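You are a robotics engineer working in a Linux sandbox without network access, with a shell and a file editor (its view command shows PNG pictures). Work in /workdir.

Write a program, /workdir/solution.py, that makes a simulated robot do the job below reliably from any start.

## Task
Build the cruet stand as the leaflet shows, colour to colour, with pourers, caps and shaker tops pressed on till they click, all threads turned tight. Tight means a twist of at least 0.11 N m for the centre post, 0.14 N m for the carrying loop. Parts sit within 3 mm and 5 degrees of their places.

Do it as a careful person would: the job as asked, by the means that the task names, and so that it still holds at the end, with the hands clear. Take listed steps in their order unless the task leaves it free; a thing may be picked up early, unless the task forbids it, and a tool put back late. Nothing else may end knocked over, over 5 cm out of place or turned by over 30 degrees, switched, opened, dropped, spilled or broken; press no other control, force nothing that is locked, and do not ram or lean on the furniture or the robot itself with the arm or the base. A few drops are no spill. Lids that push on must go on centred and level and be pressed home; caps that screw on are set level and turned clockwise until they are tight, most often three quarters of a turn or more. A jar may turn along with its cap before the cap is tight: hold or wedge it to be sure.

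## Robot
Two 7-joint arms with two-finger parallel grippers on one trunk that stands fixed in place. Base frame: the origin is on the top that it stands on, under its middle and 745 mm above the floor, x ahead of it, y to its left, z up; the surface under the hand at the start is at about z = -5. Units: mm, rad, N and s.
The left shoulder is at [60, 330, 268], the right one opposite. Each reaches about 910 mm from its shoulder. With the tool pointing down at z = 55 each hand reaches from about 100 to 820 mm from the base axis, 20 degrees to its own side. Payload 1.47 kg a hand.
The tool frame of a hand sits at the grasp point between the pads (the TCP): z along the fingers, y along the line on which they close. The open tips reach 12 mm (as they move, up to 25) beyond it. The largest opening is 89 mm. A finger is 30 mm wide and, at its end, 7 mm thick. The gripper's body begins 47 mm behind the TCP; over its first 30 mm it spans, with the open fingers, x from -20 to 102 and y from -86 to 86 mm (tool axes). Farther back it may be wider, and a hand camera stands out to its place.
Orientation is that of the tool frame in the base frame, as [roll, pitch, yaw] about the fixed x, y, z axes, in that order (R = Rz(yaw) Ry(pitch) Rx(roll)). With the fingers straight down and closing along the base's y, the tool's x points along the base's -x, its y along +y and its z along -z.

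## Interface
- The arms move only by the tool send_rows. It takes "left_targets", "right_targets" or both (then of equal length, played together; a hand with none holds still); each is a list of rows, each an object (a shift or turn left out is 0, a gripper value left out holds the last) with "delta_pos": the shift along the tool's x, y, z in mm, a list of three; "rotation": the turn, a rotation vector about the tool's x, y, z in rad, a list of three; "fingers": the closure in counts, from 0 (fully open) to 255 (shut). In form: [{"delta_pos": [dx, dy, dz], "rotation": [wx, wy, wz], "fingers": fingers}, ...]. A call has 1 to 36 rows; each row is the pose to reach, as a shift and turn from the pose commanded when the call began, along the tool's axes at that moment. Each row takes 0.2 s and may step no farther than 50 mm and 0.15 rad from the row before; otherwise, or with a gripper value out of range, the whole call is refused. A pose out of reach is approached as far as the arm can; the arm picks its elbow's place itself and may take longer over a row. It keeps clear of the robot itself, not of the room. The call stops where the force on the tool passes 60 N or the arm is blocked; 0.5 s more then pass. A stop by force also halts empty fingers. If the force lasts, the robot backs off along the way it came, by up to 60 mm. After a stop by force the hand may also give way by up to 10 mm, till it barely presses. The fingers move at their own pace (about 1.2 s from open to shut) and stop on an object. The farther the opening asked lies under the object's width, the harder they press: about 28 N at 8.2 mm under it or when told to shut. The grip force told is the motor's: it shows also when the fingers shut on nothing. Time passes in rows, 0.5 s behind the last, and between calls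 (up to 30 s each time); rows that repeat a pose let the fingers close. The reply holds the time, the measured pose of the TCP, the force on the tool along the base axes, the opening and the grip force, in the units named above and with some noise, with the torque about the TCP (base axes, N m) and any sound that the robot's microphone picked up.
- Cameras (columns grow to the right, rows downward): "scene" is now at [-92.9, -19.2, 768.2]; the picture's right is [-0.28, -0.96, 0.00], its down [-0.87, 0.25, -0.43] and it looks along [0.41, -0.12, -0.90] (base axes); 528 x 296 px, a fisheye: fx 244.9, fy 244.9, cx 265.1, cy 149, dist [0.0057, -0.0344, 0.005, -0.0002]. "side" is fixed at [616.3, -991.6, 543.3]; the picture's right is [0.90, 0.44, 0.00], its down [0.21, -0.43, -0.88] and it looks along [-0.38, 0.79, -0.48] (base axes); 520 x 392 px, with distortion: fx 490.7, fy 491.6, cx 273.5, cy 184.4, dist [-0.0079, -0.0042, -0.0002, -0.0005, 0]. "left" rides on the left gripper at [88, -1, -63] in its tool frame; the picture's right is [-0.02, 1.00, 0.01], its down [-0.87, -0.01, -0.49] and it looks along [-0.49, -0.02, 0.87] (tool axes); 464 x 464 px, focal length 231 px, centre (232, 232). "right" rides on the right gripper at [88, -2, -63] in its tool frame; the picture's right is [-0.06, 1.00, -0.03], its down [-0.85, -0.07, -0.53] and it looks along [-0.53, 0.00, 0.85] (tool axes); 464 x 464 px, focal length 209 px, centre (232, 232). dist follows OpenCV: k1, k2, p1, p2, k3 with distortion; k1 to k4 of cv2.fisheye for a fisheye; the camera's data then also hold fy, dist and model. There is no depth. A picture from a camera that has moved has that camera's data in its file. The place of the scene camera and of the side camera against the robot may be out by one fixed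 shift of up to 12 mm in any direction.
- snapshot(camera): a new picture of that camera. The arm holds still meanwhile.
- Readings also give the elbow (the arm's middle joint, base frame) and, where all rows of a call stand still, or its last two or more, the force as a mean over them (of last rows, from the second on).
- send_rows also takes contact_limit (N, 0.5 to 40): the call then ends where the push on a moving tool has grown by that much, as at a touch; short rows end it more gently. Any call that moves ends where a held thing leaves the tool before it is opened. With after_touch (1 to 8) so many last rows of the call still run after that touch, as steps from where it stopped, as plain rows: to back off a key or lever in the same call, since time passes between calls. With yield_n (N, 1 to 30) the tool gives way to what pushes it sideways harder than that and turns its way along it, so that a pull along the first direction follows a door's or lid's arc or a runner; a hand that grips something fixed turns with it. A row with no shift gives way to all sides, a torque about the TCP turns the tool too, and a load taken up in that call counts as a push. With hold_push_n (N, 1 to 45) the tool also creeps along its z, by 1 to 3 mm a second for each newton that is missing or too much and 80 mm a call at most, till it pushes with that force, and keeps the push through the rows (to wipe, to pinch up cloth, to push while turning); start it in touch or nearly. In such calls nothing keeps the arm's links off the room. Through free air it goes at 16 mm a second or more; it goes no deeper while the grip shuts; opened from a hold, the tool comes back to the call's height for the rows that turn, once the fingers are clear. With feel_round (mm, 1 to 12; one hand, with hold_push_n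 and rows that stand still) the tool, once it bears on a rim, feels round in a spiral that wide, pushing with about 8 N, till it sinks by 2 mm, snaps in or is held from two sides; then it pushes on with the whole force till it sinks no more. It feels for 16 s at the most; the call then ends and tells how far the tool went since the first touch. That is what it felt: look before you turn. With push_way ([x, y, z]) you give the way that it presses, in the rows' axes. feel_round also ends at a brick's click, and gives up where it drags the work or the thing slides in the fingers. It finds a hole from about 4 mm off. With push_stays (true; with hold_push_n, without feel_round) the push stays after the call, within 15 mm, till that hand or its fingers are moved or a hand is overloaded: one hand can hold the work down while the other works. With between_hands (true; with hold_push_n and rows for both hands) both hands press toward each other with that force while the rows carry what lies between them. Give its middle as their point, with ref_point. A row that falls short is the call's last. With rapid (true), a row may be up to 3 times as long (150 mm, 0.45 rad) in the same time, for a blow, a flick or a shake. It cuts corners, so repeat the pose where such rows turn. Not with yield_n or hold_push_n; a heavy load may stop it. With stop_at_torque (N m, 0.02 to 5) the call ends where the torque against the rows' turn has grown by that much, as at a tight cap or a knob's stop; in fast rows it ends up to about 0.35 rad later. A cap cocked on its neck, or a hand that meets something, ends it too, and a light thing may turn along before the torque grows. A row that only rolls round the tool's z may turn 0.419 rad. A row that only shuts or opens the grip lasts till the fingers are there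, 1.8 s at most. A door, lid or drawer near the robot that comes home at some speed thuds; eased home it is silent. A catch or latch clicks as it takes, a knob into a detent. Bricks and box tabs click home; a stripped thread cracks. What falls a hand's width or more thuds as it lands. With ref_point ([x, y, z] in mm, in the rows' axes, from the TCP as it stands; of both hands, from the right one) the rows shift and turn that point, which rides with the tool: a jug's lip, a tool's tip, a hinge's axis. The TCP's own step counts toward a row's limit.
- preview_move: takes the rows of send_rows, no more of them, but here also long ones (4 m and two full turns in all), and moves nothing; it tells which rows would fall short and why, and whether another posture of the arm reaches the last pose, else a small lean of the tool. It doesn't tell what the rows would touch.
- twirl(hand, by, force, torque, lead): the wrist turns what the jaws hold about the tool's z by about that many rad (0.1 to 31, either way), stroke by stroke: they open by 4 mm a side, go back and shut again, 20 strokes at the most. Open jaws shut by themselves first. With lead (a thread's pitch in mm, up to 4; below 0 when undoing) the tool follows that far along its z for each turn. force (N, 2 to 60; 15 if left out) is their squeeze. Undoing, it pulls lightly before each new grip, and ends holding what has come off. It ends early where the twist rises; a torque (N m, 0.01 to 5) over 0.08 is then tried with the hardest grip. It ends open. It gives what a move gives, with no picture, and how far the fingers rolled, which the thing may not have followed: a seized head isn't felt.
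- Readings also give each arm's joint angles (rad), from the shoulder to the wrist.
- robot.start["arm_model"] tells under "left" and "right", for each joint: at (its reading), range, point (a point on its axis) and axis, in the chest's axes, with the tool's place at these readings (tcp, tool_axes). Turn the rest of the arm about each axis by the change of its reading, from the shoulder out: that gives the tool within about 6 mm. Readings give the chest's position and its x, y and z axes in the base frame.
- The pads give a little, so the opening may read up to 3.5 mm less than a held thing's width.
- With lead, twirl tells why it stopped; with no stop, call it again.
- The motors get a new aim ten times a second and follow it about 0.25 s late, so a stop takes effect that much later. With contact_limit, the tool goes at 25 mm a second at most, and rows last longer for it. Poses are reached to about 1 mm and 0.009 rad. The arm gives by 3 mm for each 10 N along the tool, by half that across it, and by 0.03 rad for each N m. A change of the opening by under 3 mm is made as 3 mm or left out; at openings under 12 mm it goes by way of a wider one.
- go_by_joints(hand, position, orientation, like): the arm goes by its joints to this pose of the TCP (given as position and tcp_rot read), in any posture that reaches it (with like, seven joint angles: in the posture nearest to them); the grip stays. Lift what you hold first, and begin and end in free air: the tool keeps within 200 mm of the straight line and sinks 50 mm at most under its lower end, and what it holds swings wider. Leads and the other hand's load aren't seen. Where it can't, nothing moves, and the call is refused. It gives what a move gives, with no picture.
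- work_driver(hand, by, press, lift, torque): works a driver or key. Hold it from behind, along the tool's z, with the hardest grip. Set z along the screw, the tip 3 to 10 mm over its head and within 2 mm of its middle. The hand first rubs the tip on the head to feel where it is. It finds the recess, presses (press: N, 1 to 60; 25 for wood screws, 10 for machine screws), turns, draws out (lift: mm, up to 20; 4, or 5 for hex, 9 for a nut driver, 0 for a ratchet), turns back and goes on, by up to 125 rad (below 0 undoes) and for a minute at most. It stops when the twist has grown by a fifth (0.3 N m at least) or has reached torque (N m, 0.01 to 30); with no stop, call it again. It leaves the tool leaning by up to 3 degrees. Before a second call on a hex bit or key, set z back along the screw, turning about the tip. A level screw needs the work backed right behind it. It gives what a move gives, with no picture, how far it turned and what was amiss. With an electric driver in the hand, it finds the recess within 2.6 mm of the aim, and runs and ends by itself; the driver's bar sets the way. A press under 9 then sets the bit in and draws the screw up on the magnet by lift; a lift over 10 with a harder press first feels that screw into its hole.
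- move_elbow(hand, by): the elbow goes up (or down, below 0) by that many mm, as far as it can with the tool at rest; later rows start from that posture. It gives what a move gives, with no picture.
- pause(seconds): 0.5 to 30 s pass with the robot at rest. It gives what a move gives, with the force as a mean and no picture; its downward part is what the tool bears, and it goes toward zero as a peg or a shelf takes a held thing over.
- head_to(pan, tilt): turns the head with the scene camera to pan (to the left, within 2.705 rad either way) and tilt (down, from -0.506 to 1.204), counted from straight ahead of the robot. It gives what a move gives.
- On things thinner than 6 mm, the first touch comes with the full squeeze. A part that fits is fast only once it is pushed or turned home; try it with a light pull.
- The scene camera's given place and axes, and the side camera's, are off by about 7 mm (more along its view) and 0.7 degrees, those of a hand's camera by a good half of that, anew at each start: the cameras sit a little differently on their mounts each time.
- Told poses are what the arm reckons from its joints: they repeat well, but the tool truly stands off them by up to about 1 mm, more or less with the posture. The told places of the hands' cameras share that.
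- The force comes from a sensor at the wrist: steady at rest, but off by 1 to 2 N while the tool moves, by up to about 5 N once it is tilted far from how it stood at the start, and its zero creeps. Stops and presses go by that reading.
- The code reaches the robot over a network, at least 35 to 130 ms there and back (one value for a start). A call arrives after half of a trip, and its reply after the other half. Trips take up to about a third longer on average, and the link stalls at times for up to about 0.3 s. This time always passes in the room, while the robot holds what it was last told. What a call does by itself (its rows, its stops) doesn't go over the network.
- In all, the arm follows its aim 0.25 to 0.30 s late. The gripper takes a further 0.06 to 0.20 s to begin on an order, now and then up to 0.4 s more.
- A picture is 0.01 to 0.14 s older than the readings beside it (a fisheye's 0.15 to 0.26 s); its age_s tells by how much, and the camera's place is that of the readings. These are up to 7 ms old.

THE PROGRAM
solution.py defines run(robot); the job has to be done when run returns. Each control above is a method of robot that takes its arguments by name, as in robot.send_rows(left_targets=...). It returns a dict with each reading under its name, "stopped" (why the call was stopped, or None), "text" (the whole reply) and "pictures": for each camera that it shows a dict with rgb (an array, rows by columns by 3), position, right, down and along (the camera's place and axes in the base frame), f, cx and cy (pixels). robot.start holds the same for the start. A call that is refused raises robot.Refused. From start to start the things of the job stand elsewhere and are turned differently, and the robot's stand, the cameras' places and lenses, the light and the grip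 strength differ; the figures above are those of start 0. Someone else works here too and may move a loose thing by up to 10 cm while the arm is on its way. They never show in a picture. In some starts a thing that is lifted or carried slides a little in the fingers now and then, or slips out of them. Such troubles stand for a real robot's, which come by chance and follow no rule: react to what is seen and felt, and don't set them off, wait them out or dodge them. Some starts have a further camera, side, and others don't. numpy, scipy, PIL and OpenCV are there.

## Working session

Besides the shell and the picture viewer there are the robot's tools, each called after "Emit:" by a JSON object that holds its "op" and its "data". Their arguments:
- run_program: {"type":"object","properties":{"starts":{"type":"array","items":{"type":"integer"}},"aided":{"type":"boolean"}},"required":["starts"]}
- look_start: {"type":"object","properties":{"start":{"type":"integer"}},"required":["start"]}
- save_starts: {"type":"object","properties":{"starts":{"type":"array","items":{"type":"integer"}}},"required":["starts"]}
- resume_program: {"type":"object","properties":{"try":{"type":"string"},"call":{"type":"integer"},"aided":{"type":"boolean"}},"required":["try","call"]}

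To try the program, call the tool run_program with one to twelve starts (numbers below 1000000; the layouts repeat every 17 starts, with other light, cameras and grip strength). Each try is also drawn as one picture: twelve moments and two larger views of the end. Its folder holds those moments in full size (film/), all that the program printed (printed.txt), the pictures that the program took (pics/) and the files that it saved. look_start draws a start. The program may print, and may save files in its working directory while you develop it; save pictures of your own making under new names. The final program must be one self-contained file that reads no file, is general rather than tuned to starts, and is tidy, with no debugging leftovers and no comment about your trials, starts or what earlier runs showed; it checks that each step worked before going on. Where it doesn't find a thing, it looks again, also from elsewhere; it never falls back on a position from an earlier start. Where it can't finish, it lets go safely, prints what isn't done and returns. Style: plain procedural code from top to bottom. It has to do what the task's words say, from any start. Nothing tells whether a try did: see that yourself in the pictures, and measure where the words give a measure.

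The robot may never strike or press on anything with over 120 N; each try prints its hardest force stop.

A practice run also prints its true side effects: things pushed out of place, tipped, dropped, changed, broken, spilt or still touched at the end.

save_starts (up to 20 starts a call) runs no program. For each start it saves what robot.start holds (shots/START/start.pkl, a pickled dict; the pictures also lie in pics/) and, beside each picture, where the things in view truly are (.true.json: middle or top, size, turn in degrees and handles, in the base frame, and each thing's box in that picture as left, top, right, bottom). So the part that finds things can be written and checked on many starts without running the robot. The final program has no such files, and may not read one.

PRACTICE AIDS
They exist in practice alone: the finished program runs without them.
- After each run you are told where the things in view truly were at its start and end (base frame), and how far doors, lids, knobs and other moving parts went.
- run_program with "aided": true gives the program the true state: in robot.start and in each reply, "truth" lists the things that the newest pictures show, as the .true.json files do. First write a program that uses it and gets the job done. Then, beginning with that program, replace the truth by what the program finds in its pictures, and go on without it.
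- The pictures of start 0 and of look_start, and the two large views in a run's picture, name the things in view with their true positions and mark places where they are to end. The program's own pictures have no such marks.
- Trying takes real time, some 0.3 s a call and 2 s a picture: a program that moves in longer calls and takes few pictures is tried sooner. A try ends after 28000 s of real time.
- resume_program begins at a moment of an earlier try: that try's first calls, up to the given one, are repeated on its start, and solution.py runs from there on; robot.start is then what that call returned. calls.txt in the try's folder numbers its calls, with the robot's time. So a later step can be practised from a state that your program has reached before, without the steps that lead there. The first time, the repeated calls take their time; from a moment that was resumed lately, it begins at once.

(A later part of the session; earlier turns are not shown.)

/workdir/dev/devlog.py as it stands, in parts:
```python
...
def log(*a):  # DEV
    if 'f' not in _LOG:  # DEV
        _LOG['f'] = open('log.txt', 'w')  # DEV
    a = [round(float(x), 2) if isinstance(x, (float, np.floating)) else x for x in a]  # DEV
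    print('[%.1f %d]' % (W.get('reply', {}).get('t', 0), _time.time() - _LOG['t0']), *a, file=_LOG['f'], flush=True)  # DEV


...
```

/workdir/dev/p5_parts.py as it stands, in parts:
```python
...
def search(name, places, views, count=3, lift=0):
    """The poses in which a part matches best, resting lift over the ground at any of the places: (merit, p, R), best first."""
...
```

Emit:
{"op": "run_program", "data": {"starts": [35,36,38,39,40,43], "aided": true}}

```text
start 35: the program ran to its end; ended at 1696 s after 1058 calls; force stops 0; side effects: none; picture: runs/023_start35/film.png
truly, at the start (base frame, mm): ring plate middle [411.0, 450.0, 22.0], turned 7.0 degrees; wooden sleeve middle [466.0, 231.0, 53.0], turned 23.0 degrees; soy cruet middle [453.0, 12.0, 59.0], turned -119.0 degrees; vinegar cruet middle [400.0, -219.0, 59.0], turned -67.0 degrees; chilli cruet middle [308.0, 580.0, 59.0], turned 102.0 degrees; sesame cruet middle [472.0, -102.0, 59.0], turned -170.0 degrees; pepper shaker middle [387.0, 589.0, 47.0], turned 92.0 degrees; spice shaker middle [549.0, -194.0, 47.0], turned -142.0 degrees; centre post middle [368.0, 298.0, 79.0], turned 37.0 degrees; carrying loop middle [457.0, 122.0, 17.0], turned -136.0 degrees; black pourer middle [235.0, -190.0, 20.0], turned -16.0 degrees; black spout cap middle [116.0, 550.0, 9.0], turned -159.0 degrees; blue pourer middle [140.0, 171.0, 12.0], turned -82.0 degrees; blue spout cap middle [222.0, -126.0, 17.0], turned -83.0 degrees; red pourer middle [97.0, -152.0, 12.0], turned 121.0 degrees; red spout cap middle [100.0, 476.0, 9.0], turned -17.0 degrees
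truly, at the end (base frame, mm): ring plate middle [312.0, 167.0, 60.0], turned 34.0 degrees; wooden sleeve middle [312.0, 167.0, 111.0], turned 28.0 degrees; soy cruet middle [308.0, 227.0, 71.0], turned -107.0 degrees; vinegar cruet middle [362.0, 200.0, 71.0], turned -18.0 degrees; chilli cruet middle [366.0, 140.0, 71.0], turned -28.0 degrees; sesame cruet middle [317.0, 107.0, 71.0], turned 105.0 degrees; pepper shaker middle [261.0, 132.0, 59.0], turned -72.0 degrees; spice shaker middle [257.0, 195.0, 59.0], turned -93.0 degrees; centre post middle [311.0, 167.0, 91.0], turned -3.0 degrees; carrying loop middle [311.0, 167.0, 184.0], turned -70.0 degrees; black pourer middle [308.0, 227.0, 130.0], turned 57.0 degrees; black spout cap middle [308.0, 227.0, 144.0], turned 90.0 degrees; blue pourer middle [362.0, 200.0, 130.0], turned -37.0 degrees; blue spout cap middle [362.0, 200.0, 144.0], turned 94.0 degrees; red pourer middle [366.0, 140.0, 130.0], turned -57.0 degrees; red spout cap middle [366.0, 140.0, 144.0], turned 80.0 degrees
The cruet stand is built.

start 36: the program ran to its end; ended at 199 s after 109 calls; force stops 0; side effects: none; picture: runs/023_start36/film.png
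truly, at the start (base frame, mm): ring plate middle [539.0, 369.0, 18.0], turned -57.0 degrees; wooden sleeve middle [524.0, 188.0, 48.0], turned -24.0 degrees; soy cruet middle [477.0, -72.0, 55.0], turned -93.0 degrees; vinegar cruet middle [391.0, -158.0, 55.0], turned 145.0 degrees; chilli cruet middle [347.0, -254.0, 55.0], turned 11.0 degrees; sesame cruet middle [412.0, 513.0, 55.0], turned -6.0 degrees; pepper shaker middle [552.0, 498.0, 43.0], turned 133.0 degrees; spice shaker middle [508.0, -267.0, 43.0], turned -30.0 degrees; centre post middle [439.0, 283.0, 75.0], turned -24.0 degrees; carrying loop middle [518.0, 102.0, 13.0], turned -20.0 degrees; black pourer middle [198.0, -150.0, 16.0], turned -8.0 degrees; black spout cap middle [239.0, -14.0, 13.0], turned 30.0 degrees; blue pourer middle [200.0, 372.0, 8.0], turned 134.0 degrees; blue spout cap middle [127.0, -99.0, 5.0], turned 162.0 degrees; red pourer middle [259.0, -197.0, 17.0], turned -21.0 degrees; red spout cap middle [155.0, 450.0, 5.0], turned 163.0 degrees
truly, at the end (base frame, mm): ring plate middle [539.0, 369.0, 18.0], turned -57.0 degrees; wooden sleeve middle [524.0, 188.0, 48.0], turned -24.0 degrees; soy cruet middle [477.0, -72.0, 55.0], turned -93.0 degrees; vinegar cruet middle [391.0, -158.0, 55.0], turned 145.0 degrees; chilli cruet middle [347.0, -254.0, 55.0], turned 11.0 degrees; sesame cruet middle [412.0, 513.0, 55.0], turned -6.0 degrees; pepper shaker middle [552.0, 498.0, 43.0], turned 133.0 degrees; spice shaker middle [508.0, -267.0, 43.0], turned -30.0 degrees; centre post middle [357.0, 129.0, 89.0], turned -97.0 degrees; carrying loop middle [518.0, 102.0, 13.0], turned -20.0 degrees; black pourer middle [198.0, -150.0, 16.0], turned -8.0 degrees; black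 spout cap middle [239.0, -14.0, 13.0], turned 30.0 degrees; blue pourer middle [200.0, 372.0, 8.0], turned 134.0 degrees; blue spout cap middle [127.0, -99.0, 5.0], turned 162.0 degrees; red pourer middle [259.0, -197.0, 17.0], turned -21.0 degrees; red spout cap middle [155.0, 450.0, 5.0], turned 163.0 degrees
Not done: post, plate, sleeve, loop, black cruet, blue cruet, red cruet, yellow cruet, green shaker, orange shaker, black pourer, blue pourer, red pourer, yellow pourer, black cap, blue cap, red cap, yellow cap, green top, orange top

start 38: the program ran to its end; ended at 1503 s after 997 calls; force stops 0; side effects: none; picture: runs/023_start38/film.png
truly, at the start (base frame, mm): ring plate middle [505.0, 198.0, 13.0], turned -100.0 degrees; wooden sleeve middle [512.0, -247.0, 47.0], turned 76.0 degrees; soy cruet middle [519.0, -426.0, 54.0], turned 120.0 degrees; vinegar cruet middle [370.0, 258.0, 54.0], turned -82.0 degrees; chilli cruet middle [319.0, 117.0, 54.0], turned 40.0 degrees; sesame cruet middle [521.0, -606.0, 54.0], turned -12.0 degrees; pepper shaker middle [520.0, -324.0, 42.0], turned 175.0 degrees; spice shaker middle [445.0, -602.0, 42.0], turned -179.0 degrees; centre post middle [379.0, -24.0, 74.0], turned -117.0 degrees; carrying loop middle [493.0, -126.0, 12.0], turned 34.0 degrees; black pourer middle [133.0, -470.0, 7.0], turned 131.0 degrees; black spout cap middle [95.0, 111.0, 4.0], turned -32.0 degrees; blue pourer middle [146.0, -46.0, 7.0], turned 101.0 degrees; blue spout cap middle [195.0, -578.0, 12.0], turned 106.0 degrees; red pourer middle [205.0, -526.0, 15.0], turned 67.0 degrees; red spout cap middle [88.0, 225.0, 4.0], turned -96.0 degrees
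truly, at the end (base frame, mm): ring plate middle [320.0, -156.0, 55.0], turned 148.0 degrees; wooden sleeve middle [319.0, -156.0, 105.0], turned 60.0 degrees; soy cruet middle [320.0, -96.0, 66.0], turned 133.0 degrees; vinegar cruet middle [373.0, -127.0, 66.0], turned -77.0 degrees; chilli cruet middle [371.0, -186.0, 66.0], turned -171.0 degrees; sesame cruet middle [319.0, -216.0, 66.0], turned -150.0 degrees; pepper shaker middle [267.0, -186.0, 54.0], turned -142.0 degrees; spice shaker middle [269.0, -125.0, 54.0], turned -27.0 degrees; centre post middle [319.0, -156.0, 86.0], turned -147.0 degrees; carrying loop middle [319.0, -156.0, 178.0], turned 9.0 degrees; black pourer middle [320.0, -96.0, 125.0], turned 121.0 degrees; black spout cap middle [320.0, -96.0, 138.0], turned 120.0 degrees; blue pourer middle [373.0, -127.0, 125.0], turned 42.0 degrees; blue spout cap middle [373.0, -127.0, 138.0], turned 60.0 degrees; red pourer middle [371.0, -186.0, 125.0], turned 32.0 degrees; red spout cap middle [371.0, -186.0, 138.0], turned -37.0 degrees
Not done: green top, orange top

start 39: the program ran to its end; ended at 1544 s after 981 calls; force stops 0; side effects: none; picture: runs/023_start39/film.png
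truly, at the start (base frame, mm): ring plate middle [521.0, 523.0, 8.0], turned 145.0 degrees; wooden sleeve middle [524.0, 183.0, 43.0], turned -19.0 degrees; soy cruet middle [463.0, -35.0, 49.0], turned -61.0 degrees; vinegar cruet middle [397.0, 594.0, 49.0], turned -64.0 degrees; chilli cruet middle [356.0, -241.0, 49.0], turned -68.0 degrees; sesame cruet middle [457.0, -287.0, 49.0], turned 74.0 degrees; pepper shaker middle [354.0, 541.0, 37.0], turned -158.0 degrees; spice shaker middle [540.0, -237.0, 37.0], turned -15.0 degrees; centre post middle [397.0, 324.0, 70.0], turned -78.0 degrees; carrying loop middle [505.0, 235.0, 7.0], turned -106.0 degrees; black pourer middle [313.0, 334.0, 11.0], turned 64.0 degrees; black spout cap middle [202.0, -172.0, 8.0], turned -144.0 degrees; blue pourer middle [203.0, -231.0, 11.0], turned 162.0 degrees; blue spout cap middle [284.0, 495.0, 8.0], turned -144.0 degrees; red pourer middle [57.0, -109.0, 3.0], turned -145.0 degrees; red spout cap middle [135.0, 468.0, 0.0], turned 77.0 degrees
truly, at the end (base frame, mm): ring plate middle [353.0, 156.0, 50.0], turned 129.0 degrees; wooden sleeve middle [353.0, 157.0, 101.0], turned -54.0 degrees; soy cruet middle [375.0, 211.0, 61.0], turned 156.0 degrees; vinegar cruet middle [413.0, 165.0, 61.0], turned 170.0 degrees; chilli cruet middle [390.0, 109.0, 61.0], turned -60.0 degrees; sesame cruet middle [331.0, 101.0, 61.0], turned -174.0 degrees; pepper shaker middle [294.0, 148.0, 49.0], turned 15.0 degrees; spice shaker middle [315.0, 204.0, 49.0], turned 7.0 degrees; centre post middle [353.0, 157.0, 82.0], turned -143.0 degrees; carrying loop middle [353.0, 157.0, 174.0], turned -33.0 degrees; black pourer middle [375.0, 211.0, 121.0], turned 80.0 degrees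; black spout cap middle [375.0, 211.0, 134.0], turned 40.0 degrees; blue pourer middle [413.0, 165.0, 121.0], turned -40.0 degrees; blue spout cap middle [413.0, 165.0, 134.0], turned 37.0 degrees; red pourer middle [390.0, 109.0, 121.0], turned -114.0 degrees; red spout cap middle [390.0, 109.0, 134.0], turned -105.0 degrees
Not done: yellow cap

start 40: the program ran to its end; ended at 1475 s after 940 calls; force stops 0; side effects: none; picture: runs/023_start40/film.png
truly, at the start (base frame, mm): ring plate middle [462.0, 125.0, 16.0], turned 65.0 degrees; wooden sleeve middle [460.0, -274.0, 47.0], turned -74.0 degrees; soy cruet middle [479.0, -551.0, 53.0], turned -125.0 degrees; vinegar cruet middle [328.0, -394.0, 53.0], turned -117.0 degrees; chilli cruet middle [498.0, -384.0, 53.0], turned -54.0 degrees; sesame cruet middle [423.0, -312.0, 53.0], turned 159.0 degrees; pepper shaker middle [345.0, 305.0, 41.0], turned 2.0 degrees; spice shaker middle [418.0, 245.0, 41.0], turned -36.0 degrees; centre post middle [378.0, -20.0, 74.0], turned -65.0 degrees; carrying loop middle [518.0, -130.0, 11.0], turned -14.0 degrees; black pourer middle [279.0, -516.0, 15.0], turned -127.0 degrees; black spout cap middle [199.0, 233.0, 12.0], turned 4.0 degrees; blue pourer middle [279.0, 41.0, 15.0], turned 142.0 degrees; blue spout cap middle [147.0, -412.0, 4.0], turned -70.0 degrees; red pourer middle [258.0, 98.0, 15.0], turned -65.0 degrees; red spout cap middle [267.0, 233.0, 12.0], turned -36.0 degrees
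truly, at the end (base frame, mm): ring plate middle [324.0, -140.0, 54.0], turned 29.0 degrees; wooden sleeve middle [325.0, -141.0, 105.0], turned -25.0 degrees; soy cruet middle [325.0, -79.0, 65.0], turned -109.0 degrees; vinegar cruet middle [377.0, -110.0, 65.0], turned 172.0 degrees; chilli cruet middle [376.0, -170.0, 65.0], turned -144.0 degrees; sesame cruet middle [324.0, -200.0, 65.0], turned 129.0 degrees; pepper shaker middle [272.0, -170.0, 53.0], turned 166.0 degrees; spice shaker middle [273.0, -111.0, 53.0], turned 83.0 degrees; centre post middle [324.0, -140.0, 86.0], turned -95.0 degrees; carrying loop middle [324.0, -140.0, 178.0], turned -14.0 degrees; black pourer middle [325.0, -79.0, 125.0], turned 3.0 degrees; black spout cap middle [325.0, -79.0, 138.0], turned 109.0 degrees; blue pourer middle [377.0, -110.0, 125.0], turned 56.0 degrees; blue spout cap middle [377.0, -110.0, 138.0], turned 75.0 degrees; red pourer middle [376.0, -170.0, 125.0], turned 177.0 degrees; red spout cap middle [376.0, -170.0, 138.0], turned -14.0 degrees
Not done: orange top

start 43: the program ran to its end; ended at 2243 s after 1554 calls; force stops 8, the hardest at 70 N; side effects: none; picture: runs/023_start43/film.png
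truly, at the start (base frame, mm): ring plate middle [425.0, 105.0, 19.0], turned -53.0 degrees; wooden sleeve middle [334.0, -311.0, 50.0], turned 48.0 degrees; soy cruet middle [414.0, -572.0, 56.0], turned -60.0 degrees; vinegar cruet middle [374.0, -416.0, 56.0], turned -46.0 degrees; chilli cruet middle [297.0, -336.0, 56.0], turned -118.0 degrees; sesame cruet middle [351.0, 223.0, 56.0], turned -142.0 degrees; pepper shaker middle [248.0, -545.0, 44.0], turned 88.0 degrees; spice shaker middle [414.0, 280.0, 44.0], turned -19.0 degrees; centre post middle [365.0, -7.0, 76.0], turned 9.0 degrees; carrying loop middle [395.0, -307.0, 14.0], turned -166.0 degrees; black pourer middle [121.0, -567.0, 17.0], turned -92.0 degrees; black spout cap middle [253.0, 264.0, 14.0], turned -176.0 degrees; blue pourer middle [124.0, -94.0, 9.0], turned 117.0 degrees; blue spout cap middle [144.0, -448.0, 14.0], turned -34.0 degrees; red pourer middle [156.0, -401.0, 17.0], turned 142.0 degrees; red spout cap middle [187.0, 283.0, 14.0], turned 68.0 degrees
truly, at the end (base frame, mm): ring plate middle [289.0, -148.0, 57.0], turned -92.0 degrees; wooden sleeve middle [289.0, -147.0, 108.0], turned 46.0 degrees; soy cruet middle [292.0, -88.0, 68.0], turned -33.0 degrees; vinegar cruet middle [342.0, -120.0, 68.0], turned -130.0 degrees; chilli cruet middle [340.0, -181.0, 68.0], turned -106.0 degrees; sesame cruet middle [283.0, -207.0, 70.0], turned -33.0 degrees; pepper shaker middle [235.0, -175.0, 56.0], turned 124.0 degrees; spice shaker middle [238.0, -115.0, 56.0], turned 100.0 degrees; centre post middle [289.0, -147.0, 88.0], turned -22.0 degrees; carrying loop middle [289.0, -147.0, 181.0], turned -101.0 degrees; black pourer middle [292.0, -88.0, 127.0], turned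 30.0 degrees; black spout cap middle [292.0, -88.0, 141.0], turned 77.0 degrees; blue pourer middle [342.0, -120.0, 127.0], turned 44.0 degrees; blue spout cap middle [342.0, -120.0, 141.0], turned 90.0 degrees; red pourer middle [340.0, -181.0, 127.0], turned 21.0 degrees; red spout cap middle [340.0, -181.0, 141.0], turned 63.0 degrees
Not done: yellow pourer, yellow cap
```

```bash
cd /workdir/dev; ./lg ../runs/023_start36 | sed -n '/== post/,$p' | cut -c1-190 | grep -v snap | tail -75
```

```text
109 == post 0
109 grip post ('left', 0, 0, 0.0, 0.1, 0.3) [0.28 -0.24 -0.15 2.42 -0.04 0.96 0.16]
113 . left [453.5 282.5 256.] e [-0.25 -0.66 -0.69] F [0.2 -0.3 0.4] T [0.04 0.01 -0.02] w 88.8 0.0
115 . left [454.1 282.9 187.] e [0.35 -0.26 0.31] F [0.3 -0.2 0.3] T [0.03 0.03 -0.02] w 88.8 0.0
118 . left [418.1 244.8 181.2] e [0.14 -0.34 0.3] F [-0.1 -0.4 0.3] T [0.02 -0.03 -0.03] w 88.8 0.0
120 . left [521.4 358.9 528.6] e [0.69 -1.03 -1.45] F [0.3 -0.3 0.5] T [0.04 0.09 0.] w 88.8 0.0
122 . left [374.6 394.9 114.] e [-0.41 -0.68 -1.59] F [0.2 -0.2 0.3] T [0.04 0.04 -0.02] w 88.8 0.0
122 measured post 0.0 0.54 0.0 [439.08 282.83 5.01] [-0. -0. 1.] [-0.87 -0.41 1.02] [25, 26, 27]
122 grip post ('left', 0, 0, 0.0, 0.4, 0.9) [0.12 -0.25 0.01 2.42 -0. 0.96 -1.66]
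125 . left [375.1 394.9 115.2] e [0.09 -0.68 -0.39] F [0.2 -0.2 0.3] T [0.04 0.02 -0.02] w 24.0 0.0
127 . left [439.2 281.9 257.] e [0.38 -0.42 0.08] F [-0.1 0.1 -0.1] T [-0.03 -0.03 -0.02] w 24.0 0.2
128 . left [438.9 282.2 187.2] e [0.08 -0.12 0.28] F [0.5 -0.2 0.6] T [0.03 0.05 -0.01] w 24.0 0.1
128 still there post 0.51
132 . left [438.5 282.3 115.6] e [-0.42 -0.22 -0.32] F [0.2 -0.2 0.4] T [0.03 0.03 0.] w 24.0 0.1
133 . left [438.5 282.3 115.6] e [-0.42 -0.22 -0.32] F [0. -0.2 0.6] T [0.04 0.01 0.] w 11.6 28.1
133 in hand post [-1.62 -0.42 -0.02] [0.67 -2.26 -0.] 0.48 0.56 0.52
134 . left [438.4 282.6 155.4] e [-0.52 0.08 -0.52] F [0.1 -0.3 -0.2] T [0.05 0. -0.01] w 11.6 28.5
135 . left [438. 282.4 224.4] e [-0.05 0.37 -0.11] F [0.2 -0.2 -0.3] T [0.02 0.02 -0.01] w 11.6 27.6
136 . left [354.6 141.9 156.4] e [-0.46 -0.09 -0.36] F [0.1 -0.1 -0.1] T [0.01 0.01 -0.02] w 11.6 27.8
136 in hand post [-1.76 -0.64 -0.01] [0.72 -2.18 -0.] 0.49 0.57 0.56
137 . left [355.2 142.6 143.8] e [0.14 0.61 0.04] F [0.2 -0.1 0.] T [0.01 0.02 -0.01] w 11.6 27.9
139 . left [355.1 141.7 130.7] e [0.04 -0.29 8.94] F [0.2 -0.2 0.7] T [0.03 0.05 0.] w 11.6 28.1 stopped in row 7: touch
140 . left [355.1 141.7 130.7] e [0.04 -0.29 8.94] F [0. -0.1 0.9] T [0.05 0.06 0.] w 11.6 27.8 stopped in row 2: touch
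140 poke 0 0 3.94 [0. 0. 0.]
142 . left [355.1 141.7 130.6] e [0. 0. -0.1] F [0.1 -0.4 0.5] T [0.06 0. 0.] w 29.6 0.1
143 . left [355.2 141.7 130.6] e [-0.05 0.54 -0.36] F [0.1 -0.4 0.4] T [0.05 0. -0.01] w 29.6 0.0
145 . left [355. 141.3 130.5] e [-0.25 0.14 -0.46] F [0.2 -0.2 0.1] T [0.02 0.02 -0.01] w 11.6 27.3
150 . left [357.4 139.9 130.] e None F [5. -2.3 3.3] T [-0.1 -0.19 -0.02] w 11.6 28.0 left hand out of reach, approached as far as the arm can: row 18 (row 18: joint 7 at its end (1 is at th
152 . left [357.4 139.9 130.] e [0. 0. 0.] F [0.2 -0.2 0.3] T [0.04 0.01 -0.01] w 29.6 0.0
155 . left [337.1 194.6 298.4] e [0.09 0.32 -0.34] F [-0.1 -0.2 -0.3] T [0.03 -0.04 0.01] w 29.6 0.1
156 . left [355.6 141.4 130.5] e [0.37 0.26 -0.46] F [0. -0.1 0.5] T [0.01 -0.01 0.] w 29.6 0.2
158 . left [357. 140. 130.9] e [1.77 -1.14 -0.06] F [4.4 -3.9 0.2] T [-0.02 -0.03 -0.01] w 12.0 27.9
162 . left [356.5 138.3 130.2] e None F [5.6 -4.9 9.8] T [0.02 -0.01 0.01] w 12.0 27.8 left hand out of reach, approached as far as the arm can: row 16 (row 16: joint 2, 7 at its end (1 is a
164 . left [356.6 138.1 130.2] e [0.1 -0.2 0.] F [0.1 -0.4 0.1] T [0.06 0.01 -0.01] w 29.6 0.1
166 . left [333.3 197.6 306.5] e [0.5 -0.02 0.01] F [0.1 0. 0.2] T [0. 0.02 -0.01] w 29.6 0.1
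168 . left [355.9 141. 131.] e [0.67 -0.14 0.04] F [0.3 -0.4 0.] T [0.04 0.01 -0.01] w 29.6 0.1
169 . left [357.2 140. 130.7] e [1.97 -1.14 -0.26] F [4.5 -3.7 0.1] T [0. 0.01 0.01] w 12.0 27.9
173 . left [358.4 141. 128.6] e None F [2.7 0.1 -0.4] T [0.03 -0.02 0.02] w 13.2 1.9 left hand out of reach, approached as far as the arm can: row 16 (row 16: joint 2, 7 at its end (1 is at 
175 . left [357.9 140.5 128.3] e [-0.5 -0.5 -0.3] F [0.3 -0.4 0.2] T [0.05 0.03 -0.01] w 30.4 0.1
176 . left [357.2 141.3 198.3] e [-0.57 -0.3 -0.29] F [0. 0.3 0.] T [-0.05 -0.01 -0.01] w 30.4 0.1
177 . left [357.1 141.3 198.3] e [-0.67 -0.3 -0.29] F [0.3 -0.4 -0.1] T [0.06 0.03 -0.01] w 30.4 0.1
179 . left [345.4 171.7 394.4] e [0.49 0.39 0.44] F [0.2 -0.2 0.1] T [0.02 0.03 0.01] w 30.4 0.1
181 . left [332.6 56.9 160.9] e [0.15 -0.64 -0.16] F [-0.2 -0.6 -0.4] T [0.08 -0.03 0.01] w 30.4 0.1
182 . left [347.7 113.5 79.3] e [0.21 -0.16 -0.38] F [0.1 -0.3 -0.1] T [0.04 0. 0.02] w 30.4 0.1
184 . left [349.8 118.3 72.6] e [-2.95 -15. 21.41] F [2.6 0.1 -1.4] T [0.01 -0.01 -0.01] w 30.8 1.0 stopped in row 4: touch
185 . left [350.3 119.8 70.7] e [-2.45 -13.5 19.51] F [2.2 0.8 -1.2] T [0. 0. 0.] w 30.8 0.3 stopped in row 3: touch
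186 . left [351.2 124. 64.3] e [-1.55 -9.3 13.11] F [1.3 -0.1 -1.] T [0.03 0.01 0.] w 30.4 0.6 stopped in row 4: touch
188 . left [352.7 130.3 55.7] e [-0.05 -3. 4.51] F [3.2 -1.1 -1.5] T [0.02 -0.07 0.] w 30.8 2.0 stopped in row 4: touch
189 . left [352.5 130.4 55.4] e [-0.25 -2.9 4.21] F [2.9 -1.6 0.2] T [0.03 -0.12 -0.02] w 30.8 2.0 stopped in row 2: touch
190 . left [344.8 108.1 88.3] e [-1.43 0.11 0.37] F [0.2 -0.2 0.] T [0.02 0.01 0.01] w 30.4 0.0
191 . left [332.2 56.3 160.4] e [0.03 0.14 -0.34] F [0.2 -0.1 0.] T [0.01 0.01 0.] w 30.4 0.1
193 . left [379.8 99. 163.1] e [0.28 -1.1 0.32] F [0.2 -0.4 0.1] T [0.05 0.03 -0.01] w 30.4 0.0
194 . left [379.8 99.9 162.9] e [0.28 -0.2 0.12] F [0.1 -0.2 0.1] T [0.02 0. -0.02] w 88.8 0.0
196 . left [398. 166.8 163.2] e [0.65 0.16 0.42] F [1.1 -1.3 0.1] T [0.15 0.1 -0.11] w 88.8 0.0
196 base 0.85 [1.33 -13.11 -0.21] -22.41
196 INSPECT post 0.43 [0.03 0.14 2.] 0.24 [31, 32]
199 . left [306.3 462.9 450.3] e [-0.14 0.41 0.3] F [0.3 -0.3 -0.2] T [0.06 0.04 -0.02] w 88.8 0.0
```

```bash
cd /workdir/dev && cat > ls1 <<'EOF'
#!/usr/bin/env python
# ls1 DIR: one line per attempt
import sys,re,glob
for d in sys.argv[1:]:
    d=glob.glob('/workdir/runs/'+d)[0]; print('#',d.split('/')[-1]); out=''
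    for l in open(d+'/log.txt'):
        t=l[1:l.index(' ')].split('.')[0] if l.startswith('[') else ''; b=l[l.find(']')+2:].strip(); b=re.sub(r'\s+',' ',b).replace('[ ','[')
        if b.startswith('=='): print(out); out=t+' '+b[3:]+':'
        elif b.startswith('measured'): out+=' M'+re.search(r' 0\.0 (\S+)',b)[1]
        elif b.startswith('grip'): g=re.search(r'\((.*?)\)',b); last=g and g[1].replace("'",'').replace(', ',',').replace('left','L').replace('right','R')
        elif b.startswith('still'): out+=' <%s> S'%last+b.split()[-1]
        elif b.startswith('in hand'): out+=' H'+'/'.join(b.split()[-2:])
        elif b.startswith('poke'): out+=' p%.0f'%float(b.split()[3])
        elif b.startswith('twist'): out+=' t'+b.split()[1][1:]
        elif b.startswith('INSPECT'): out+=' I'+re.search(r' (-?\d\.\d+ \[.*?\])',b)[1]
        elif b.startswith('again'): out+=' A'
        elif b.startswith('no route'): out+=' NOROUTE'
        elif b.startswith('refused'): out+=' REFUSED'
        elif b.startswith('press touch'): out+=' PRESS'
        elif b.startswith('NOTE'): out+=' {'+b[5:]+'}'
        elif b.startswith('. '):
            if 'heard' in b: out+=' *'+re.search(r'heard: (\w+)',b)[1]
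            if 'out of reach' in b: out+=' REACH'
            m=re.search(r'stopped[^:]*: (.{0,28})',b)
            if m and 'the force on the tool chang' not in m[1]: out+=' STOP('+m[1]+')'
    print(out)
EOF
chmod +x ls1; ./ls1 023_start35 023_start38
```

```text
# 023_start35

105 post 0: M0.49 <L,0,0,0.0,0.4,0.9> S0.49 H0.51/0.58 H0.49/0.56 p4 REACH REACH REACH REACH REACH REACH REACH STOP(the torque grew by the amoun) t.08 t.1 t.14 t.16 t.15 t.17 t.17 t.31 I0.49 [0.18 0.25 0.62]
263 plate 0: M0.7 <L,0,0,0.0,0.4,3.2> S0.66 H0.46/0.59 H0.37/0.6 p0 I0.68 [1.09 0.46 -0.07]
306 sleeve 0: M0.76 <L,0,0,0.0,0.2,1.8> S0.83 H0.74/0.78 H0.68/0.66 p0 I0.71 [0.59 0.07 0.34]
343 loop 0: M0.48 <L,-68,0,1.9,3.7,4.7> S0.49 H0.41/0.49 REFUSED REFUSED REFUSED REFUSED
381 loop 1: M0.48 <L,-60,0,0.3,2.9,3.5> S0.48
402 loop 2: M0.47 <L,-60,0,5.1,7.8,8.4> S0.44
423 loop 3: M0.48 <L,-60,0.4,5.2,8.7,10.7> S0.49
445 loop 4: M0.47 <L,-60,0.4,8.1,11.7,13.7> S0.49 H0.24/0.43 H0.18/0.42 p5 STOP(the torque grew by the amoun) t.16 t.21 t.24 I0.31 [0.03 -0.01 0.26]
662 black cruet 0: M0.49 <L,-30,0,0.3,1.0,1.6> S0.35 H0.15/0.17 H0.13/0.14 p0 I0.52 [0.1 -0.12 1.35]
704 blue cruet 0: M0.52 <R,-20,0,0.0,0.1,1.4> S0.47 H0.15/0.19 H0.06/0.15 p0 I0.21 [1.16 -0.72 1.7 ]
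746 red cruet 0: M0.49 <L,-20,0,0.0,0.2,0.8> S0.46 H0.44/0.62 H0.39/0.53 p1 I0.2 [-0.46 1.5 -0.77]
789 yellow cruet 0: M0.57 <R,-20,0,0.0,0.2,1.2> S0.44 H0.15/0.17 H0.14/0.5 p1 I0.51 [0.79 0.63 1.25]
826 green shaker 0: M0.54 <L,-20,0,0.0,0.2,3.1> S0.51 H0.14/0.19 H0.16/0.21 p-1 I0.41 [-0.2 -0.2 -0.66]
869 orange shaker 0: M0.56 <R,-20,0,0.0,0.3,4.4> S0.52 H0.2/0.24 REFUSED REFUSED H0.17/0.22 p-1 I0.4 [-1.38 -0.15 -0.91]
914 black pourer 0: M0.62 <L,60,0,3.2,5.8,7.7> S0.59 H0.58/0.6 H0.22/0.22 p1 *snap I0.51 [0.26 -0.26 0.4 ]
957 blue pourer 0: M0.6 REFUSED
982 blue pourer 1: M0.58 <R,-75,-1.6,3.0,8.8,9.8> S0.47 H0.22/0.45
1025 blue pourer 2: M0.52 <R,-45,0,1.0,2.3,3.5> S0.46 H0.28/0.42 REFUSED REFUSED REFUSED
1055 blue pourer 3: M0.5 <R,-45,0,0.7,2.0,3.2> S0.48 H0.27/0.43 REFUSED REFUSED REFUSED
1088 blue pourer 4: M0.5 <R,-45,0,0.7,2.0,3.5> S0.52 H0.38/0.42 REFUSED H0.36/0.41 p1 *snap I0.57 [-0.06 1.03 -0.76]
1141 red pourer 0: M0.57 <L,-45,0,2.9,6.8,7.3> S0.5 H0.38/0.42 H0.48/0.56 p1 PRESS *snap I0.62 [0.64 -1.52 0.04]
1217 yellow pourer 0: M0.57 <L,-45,0,0.0,1.9,2.8> S0.51 H0.34/0.35 H0.36/0.32 p1 PRESS *snap I0.54 [0.09 -0.42 -0.49]
1287 black cap 0: M0.72 <L,-60,0,1.5,5.0,6.6> S0.67 H0.55/0.62 REFUSED REFUSED REFUSED H0.55/0.65 p4 PRESS *snap I0.61 [1.08 0.2 -0.34]
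1357 blue cap 0: M0.72 <L,60,0,2.8,3.7,6.5> S0.79 H0.63/0.62 H0.46/0.2 p5 PRESS *snap I0.68 [0.13 -0.54 0.32]
1426 red cap 0: M0.75 <L,-35,0,0.9,3.8,4.4> S0.78 H0.57/0.68 H0.65/0.57 p2 PRESS *snap I0.63 [0.81 -1.94 -0.31]
1495 yellow cap 0: M0.05 A M0.67 <L,60,0,2.8,3.6,6.5> S0.73 H0.44/0.66 H0.62/0.64 p5 PRESS *snap I0.62 [-0.4 -0.13 -0.72]
1602 green top 0: M0.73 <L,-20,0,2.0,2.7,3.7> S0.49 H0.12/0.27 H0.3/0.65 p1 *snap I0.72 [-0.08 0.22 0.11]
1648 orange top 0: M0.74 <R,-20,0,1.8,2.1,4.0> S0.55 H0.14/0.48 H0.32/0.63 p1 *snap I0.74 [2.16 1.95 -0.25]
# 023_start38

102 post 0: M0.55 <R,0,0,0.0,0.4,0.7> S0.47 H0.45/0.43 H0.53/0.56 p3 STOP(the torque grew by the amoun) t.14 t.17 t.16 t.17 t.2 t.24 I0.52 [0.12 -0.06 0.26]
230 plate 0: M0.66 <L,0,0,2.6,3.0,5.0> S0.54 STOP(the held thing left the tool)
250 plate 1: M0.67 <L,0,0,1.5,2.4,4.6> S0.61 H0.39/0.52 STOP(the held thing left the tool)
269 plate 2: M0.67 <L,-10,0,3.3,3.7,5.9> S0.51 H0.42/0.54 H0.34/0.45 p-0 I0.56 [0.47 -0.11 -0.54]
312 sleeve 0: M0.77 <R,0,0,0.0,0.3,1.8> S0.66 H0.6/0.69 H0.65/0.68 p0 I0.71 [0.02 0.44 0.52]
350 loop 0: M0.46 <R,-68,0,1.9,3.5,4.4> S0.4 H0.26/0.24 H0.31/0.35 p5 STOP(the torque grew by the amoun) t.14 t.17 t.2 t.24 t.28 I0.45 [-0.11 0.12 -0.4 ]
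559 black cruet 0: M0.59 <R,-20,0,0.0,0.6,1.3> S0.6 H0.19/0.29 H0.42/0.24 p-1 I0.48 [-0.06 0.82 0.64]
600 blue cruet 0: M0.53 <L,-20,0,0.0,0.1,0.6> S0.55 H0.32/0.55 H0.27/0.16 p1 I0.4 [0.52 0.05 2.16]
640 red cruet 0: M0.54 <R,-20,0,0.0,1.7,2.4> S0.56 H0.48/0.57 H0.32/0.48 p1 I0.53 [0.01 0.95 1.71]
680 yellow cruet 0: M0.57 <R,-45,0,1.0,1.8,2.4> S0.57 H0.21/0.24 H0.19/0.19 p0 I0.47 [0.9 -0.57 1.72]
720 green shaker 0: M0.58 <R,-20,0,0.0,0.3,4.9> S0.49 H0.2/0.22 REFUSED REFUSED H0.21/0.19 p-1 I0.51 [0.67 0.03 -1.9 ]
773 orange shaker 0: M0.57 <R,-20,0,0.0,0.2,2.8> S0.47 H0.19/0.22 H0.16/0.2 p-0 I0.57 [-0.55 -0.05 -1.26]
808 black pourer 0: M0.63 <R,-45,0,0.0,3.0,3.7> S0.6 H0.33/0.46 H0.41/0.69 p0 PRESS *snap STOP(the held thing left the tool) I0.44 [0.09 0.38 -0.16]
870 blue pourer 0: M0.51 <L,75,0,2.6,3.3,6.3> S0.59 H0.34/0.36 H0.43/0.43 p1 PRESS *snap STOP(the held thing left the tool) I0.62 [-0.28 -0.05 -0.54]
938 red pourer 0: M0.5 <R,-45,0,0.3,2.5,3.1> S0.51 H0.34/0.35 H0.01/0.35 p14 p15 p6 PRESS *snap I0.57 [-0.05 -0.38 -0.61]
1009 yellow pourer 0: M0.58 <R,-45,0,0.4,1.8,2.6> S0.56 H0.48/0.57 H0.54/0.57 p1 PRESS *snap I0.58 [-0.72 1.08 -0.24]
1069 black cap 0: M0.75 <R,-35,0,0.9,2.6,2.8> S0.87 H0.69/0.76 H0.59/0.68 p1 *snap I0.51 [1.13 0.04 -0.08]
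1124 blue cap 0: M0.09 A M0.75 <R,-35,0,0.9,2.6,2.9> S0.71 H0.66/0.66 H0.34/0.54 p0 *snap I0.65 [0.82 -0.31 -0.36]
1188 red cap 0: REFUSED REFUSED NOROUTE NOROUTE M0.66 <L,-45,0.4,0.6,6.5,9.0> S0.71 H-0.32/-0.35
1224 red cap 1: M0.62 <R,-45,0,0.6,2.9,3.7> S0.69 H0.47/0.21 H0.43/0.77 p1 PRESS *snap I0.6 [-0.04 -0.77 -0.34]
1293 yellow cap 0: M0.71 <R,-45,0,0.6,3.3,3.8> S0.73 H0.31/0.37 H0.36/0.83 p0 PRESS *snap I0.63 [-0.61 0.63 -0.27]
1362 green top 0: M0.66 <L,-20,0,1.8,2.1,3.6> S0.54 H0.2/0.56 REFUSED REFUSED H0.33/0.73 p1 PRESS STOP(the held thing left the tool) I0.65 [0.02 0.3 1.14]
1434 orange top 0: M0.74 <R,-15,0,0.6,0.8,4.0> S0.59 H0.24/0.61 H0.5/0.6 p4 PRESS STOP(the held thing left the tool) I0.79 [1.02 -0.9 1.34]
```

```bash
cd /workdir/dev && ./ls1 023_start39 023_start40 023_start43 | grep -v "^[0-9]* [a-z ]* 0: M[0-9.]* <[^>]*> S[0-9.]* H[0-9./]* H[0-9./]* p-\?[0-9] \(PRESS \)\?\(\*snap \)\?I[^A-Z]*$" | cut -c1-420; grep -h refused ../runs/023_*/log.txt | sed 's/.*\] //' | sort | uniq -c
```

```text
# 023_start39

108 post 0: M0.52 <L,0,0,0.0,0.3,0.6> S0.58 H0.57/0.56 H0.5/0.51 p3 REACH REACH REACH REACH REACH REACH REACH STOP(the torque grew by the amoun) t.06 t.09 t.1 t.12 t.14 t.54 I0.45 [0.23 0. -0.2 ]
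329 loop 0: M0.45 <L,-60,0,0.1,1.5,2.3> S0.45
350 loop 1: M0.45 <L,-60,0,5.0,6.4,7.2> S0.47
373 loop 2: M0.41 <L,-68,0.4,5.1,9.1,11.2> S0.47 H0.31/0.46 H0.32/0.55 p6 STOP(the torque grew by the amoun) t.11 t.14 t.16 t.21 t.24 I0.47 [0.44 0.57 0.1 ]
731 green shaker 0: M0.51 <L,-20,0,0.0,0.1,5.1> S0.51 H0.1/0.2 REFUSED REFUSED H0.13/0.19 p-2 I0.54 [0.64 0.66 -0.79]
830 black pourer 0: M0.48 <L,60,1.6,4.1,8.5,9.0> S0.48 H0.31/0.48
862 black pourer 1: M0.52 <L,-45,0,0.0,1.2,1.6> S0.5 H0.3/0.39 H0.41/0.47 *snap p-0 I0.47 [-0.55 -0.23 -0.69]
945 red pourer 0: M0.55 <L,-45,0,5.3,6.1,6.8> S0.56 H0.4/0.41 H0.38/0.43 *snap p-0 I0.56 [-0.76 -0.84 -0.78]
988 yellow pourer 0: M0.58 REFUSED
997 yellow pourer 1: M0.57 <L,-45,0,0.0,3.8,4.6> S0.58 H0.41/0.5 H0.38/0.5 *snap p0 I0.54 [-0.29 0.5 -0.91]
1245 yellow cap 0: M0.08 NOROUTE A M0.71 REFUSED
1299 yellow cap 1: M0.77 REFUSED
1318 yellow cap 2: M0.76 REFUSED
1336 yellow cap 3: M0.77 REFUSED
1355 yellow cap 4: M0.76 REFUSED
1373 yellow cap 5: M0.77 REFUSED
1392 yellow cap 6: M0.76 REFUSED
1452 orange top 0: M0.78 <L,-20,0,1.8,2.0,6.1> S0.62 H0.28/0.63 REFUSED REFUSED REFUSED REFUSED
1492 orange top 1: M0.77 <R,-20,0,1.8,2.0,4.3> S0.63 H0.34/0.56 H0.54/0.66 p2 *snap I0.77 [1.53 1.22 0.69]
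# 023_start40

101 post 0: M0.54 <R,0,0,0.0,0.4,0.7> S0.48 H0.47/0.47 H0.56/0.59 p4 STOP(the torque grew by the amoun) t.07 t.09 t.09 t.22 t.52 I0.55 [-0.14 0.28 0.33]
306 loop 0: M0.57 <R,-60,0,1.0,2.3,2.9> S0.52
327 loop 1: M0.5 <R,-60,0,7.2,8.8,9.4> S0.53 H0.35/0.44 H0.36/0.53 p5 STOP(the torque grew by the amoun) t.08 t.08 t.28 t.35 I0.25 [0.32 0.08 -0.27]
587 blue cruet 0: M0.58 <R,-20,0,0.0,0.1,0.5> S0.59 H0.47/0.57 STOP(the held thing left the tool)
606 blue cruet 1: M0.59 <R,-20,0,0.0,0.2,0.8> S0.47 H0.39/0.48 H0.46/0.19 p0 I0.52 [-0.08 0.38 0.92]
710 green shaker 0: M0.6 <L,-20,0,0.0,0.2,2.4> S0.46 H0.18/0.23 H0.12/0.14 p4 p4 p4 p4 p4 p4 p4 p4 p4 p7 p4 p42 p42
838 green shaker 1: M0.59 <L,-20,0,0.0,0.2,2.8> S0.5 H0.13/0.2 H0.17/0.25 p-1 I0.19 [0.33 0.2 -2.28]
918 black pourer 0: M0.52 <R,-45,0,0.0,1.4,2.0> S0.6 H0.28/0.34 H0.34/0.63 *snap p0 I0.51 [-0.06 1.76 -0.53]
958 blue pourer 0: M0.51 <L,75,0,2.9,3.2,5.5> S0.54 H0.31/0.3 H0.52/0.53 p13 *snap p-0 I0.6 [0.06 -0.05 -0.46]
1002 red pourer 0: M0.52 <R,-75,0,5.4,6.0,6.8> S0.52 H0.33/0.38 *thud STOP(the held thing left the tool)
1025 red pourer 1: M0.03 A M0.48 <L,-45,0,0.0,2.5,3.7> S0.5 H0.31/0.36 REFUSED REFUSED
1076 red pourer 2: M0.49 <R,-60,0,1.0,2.1,3.4> S0.48 H0.4/0.43 H0.63/0.64 *snap p-0 I0.52 [-0.62 0.28 -0.37]
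1118 yellow pourer 0: M0.53 <R,-45,0,0.2,2.4,3.0> S0.53 H0.23/0.42 H0.48/0.46 *snap p0 I0.59 [-1.12 -0.03 -0.7 ]
1156 black cap 0: REFUSED M0.69 <R,-45,0,0.6,1.9,3.3> S0.69 H0.25/0.43 H0.58/0.66 p2 *snap I0.6 [0.64 1.77 -0.6 ]
1199 blue cap 0: M0.64 <R,-45,0,0.6,3.1,3.8> S0.72 H0.26/0.61 H0.44/0.66 *snap p1 I0.62 [0.57 -0.13 -0.38]
1360 green top 0: M0.69 <R,-20,0,1.8,2.1,5.1> S0.23 H0.1/0.26 REFUSED REFUSED REFUSED H0.36/0.67 p1 *snap I0.69 [-0.08 -0.32 0.6 ]
1413 orange top 0: M0.79 <R,-20,0,2.9,3.2,4.7> S0.53 H0.29/0.61 H0.43/0.73 p-0 PRESS STOP(the held thing left the tool) I0.78 [-1.14 -1. 1.02]
# 023_start43

99 post 0: M0.55 <R,0,0,0.0,0.4,0.8> S0.4 H0.45/0.46 H0.47/0.54 p3 STOP(the torque grew by the amoun) t.07 t.06 t.11 t.12 t.15 t.15 t.16 t.25 I0.43 [-0.22 0.14 -0.04]
301 loop 0: M0.52 <R,-60,0,0.8,1.9,2.5> S0.38 H0.16/0.34 H0.2/0.51 p5 STOP(the torque grew by the amoun) t.12 t.13 t.17 t.24 t.27 I0.45 [0.16 0.05 -0.33]
655 green shaker 0: M0.51 <R,-20,0,0.0,0.2,4.6> S0.55 H0.17/0.24 REFUSED REFUSED REFUSED REFUSED
685 green shaker 1: M0.54 <L,-20,0,0.0,0.2,3.8> S0.0
695 green shaker 2: M0.1 A M0.47 <L,-20,0,0.0,0.6,4.0> S0.47 H0.18/0.22 H0.18/0.23 p-1 I0.37 [-1.76 -0.59 0.07]
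790 black pourer 0: NOROUTE NOROUTE NOROUTE NOROUTE REFUSED NOROUTE NOROUTE NOROUTE NOROUTE NOROUTE M0.24 NOROUTE NOROUTE REFUSED NOROUTE NOROUTE NOROUTE NOROUTE NOROUTE REFUSED NOROUTE NOROUTE NOROUTE NOROUTE NOROUTE NOROUTE A A A A M0.19 A M0.57 <R,-45,1.6,0.0,6.6,7.8> S0.67 H0.51/0.53
872 black pourer 1: M0.59 <L,-45,0,0.0,1.5,1.9> S0.54 H0.34/0.41 H0.42/0.53 p2 PRESS *snap I0.43 [-0.17 1.09 -0.5 ]
940 blue pourer 0: M0.54 <L,75,0,2.9,4.2,6.8> S0.58 H0.39/0.39 H0.38/0.39 p14 p13 p14 p14 p2 PRESS *snap STOP(the held thing left the tool) I0.63 [0.62 0.28 -1.18]
1153 yellow pourer 1: M0.28 A M0.18 A A A M0.2 A A A A A A M0.45 <R,-45,0,0.0,2.6,2.8> S0.34 H0.36/0.34 H0.06/0.13 p26 p26 p25 p25 p26 p26 p24 p24 p23 p24 p22 p24 p21
1338 yellow pourer 2: M0.34 <R,-60,0,0.7,2.2,3.4> S0.33 H0.12/0.18 H0.19/0.26 STOP(the force on the tool passed) p34 STOP(the force on the tool passed) p33 STOP(the force on the tool passed) p33 STOP(the force on the tool passed) p32 STOP(the force on the tool passed) p31 *pop STOP(the force on the tool passed) p30 STOP(the force on the tool passed) p30 p29 STOP(the force on the tool passed) p29 p12 p15 p13 p15
1425 yellow pourer 3: M0.44 <R,-45,0,0.0,2.9,3.4> S0.49 H0.54/0.55 H0.56/0.55 p5 PRESS I0.04 [0.03 1.5 -1.63]
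1492 yellow pourer 4: M0.09 A A A A M0.24 A A A A A A A A M0.06
1596 yellow pourer 5: A A A A A A A A A A M0.23 A A
1691 yellow pourer 6: A A A A M0.28 A A A A A A A A
1893 red cap 0: M0.74 <L,-45,0,0.6,4.2,6.1> S0.72 H0.46/0.67 REFUSED REFUSED H0.6/0.78 p1 *snap I0.71 [0.1 -0.74 -0.53]
1947 yellow cap 0: M0.03 A M0.55
1989 yellow cap 1: M0.54
2007 yellow cap 2: M0.54
2026 yellow cap 3: M0.55
2043 yellow cap 4: M0.53
2063 yellow cap 5: M0.53
2080 yellow cap 6: M0.54
2097 green top 0: M0.65 <R,-20,0,1.8,2.0,5.1> S0.62 H0.34/0.63 REFUSED REFUSED REFUSED REFUSED
2146 green top 1: M0.76 <L,-20,0,1.8,2.0,3.6> S0.58 H0.27/0.59 H0.32/0.65 p7 p7 p8 p1 *snap I0.67 [0.71 1.38 -0.39]
     56 it found no way there; nothing moved
```

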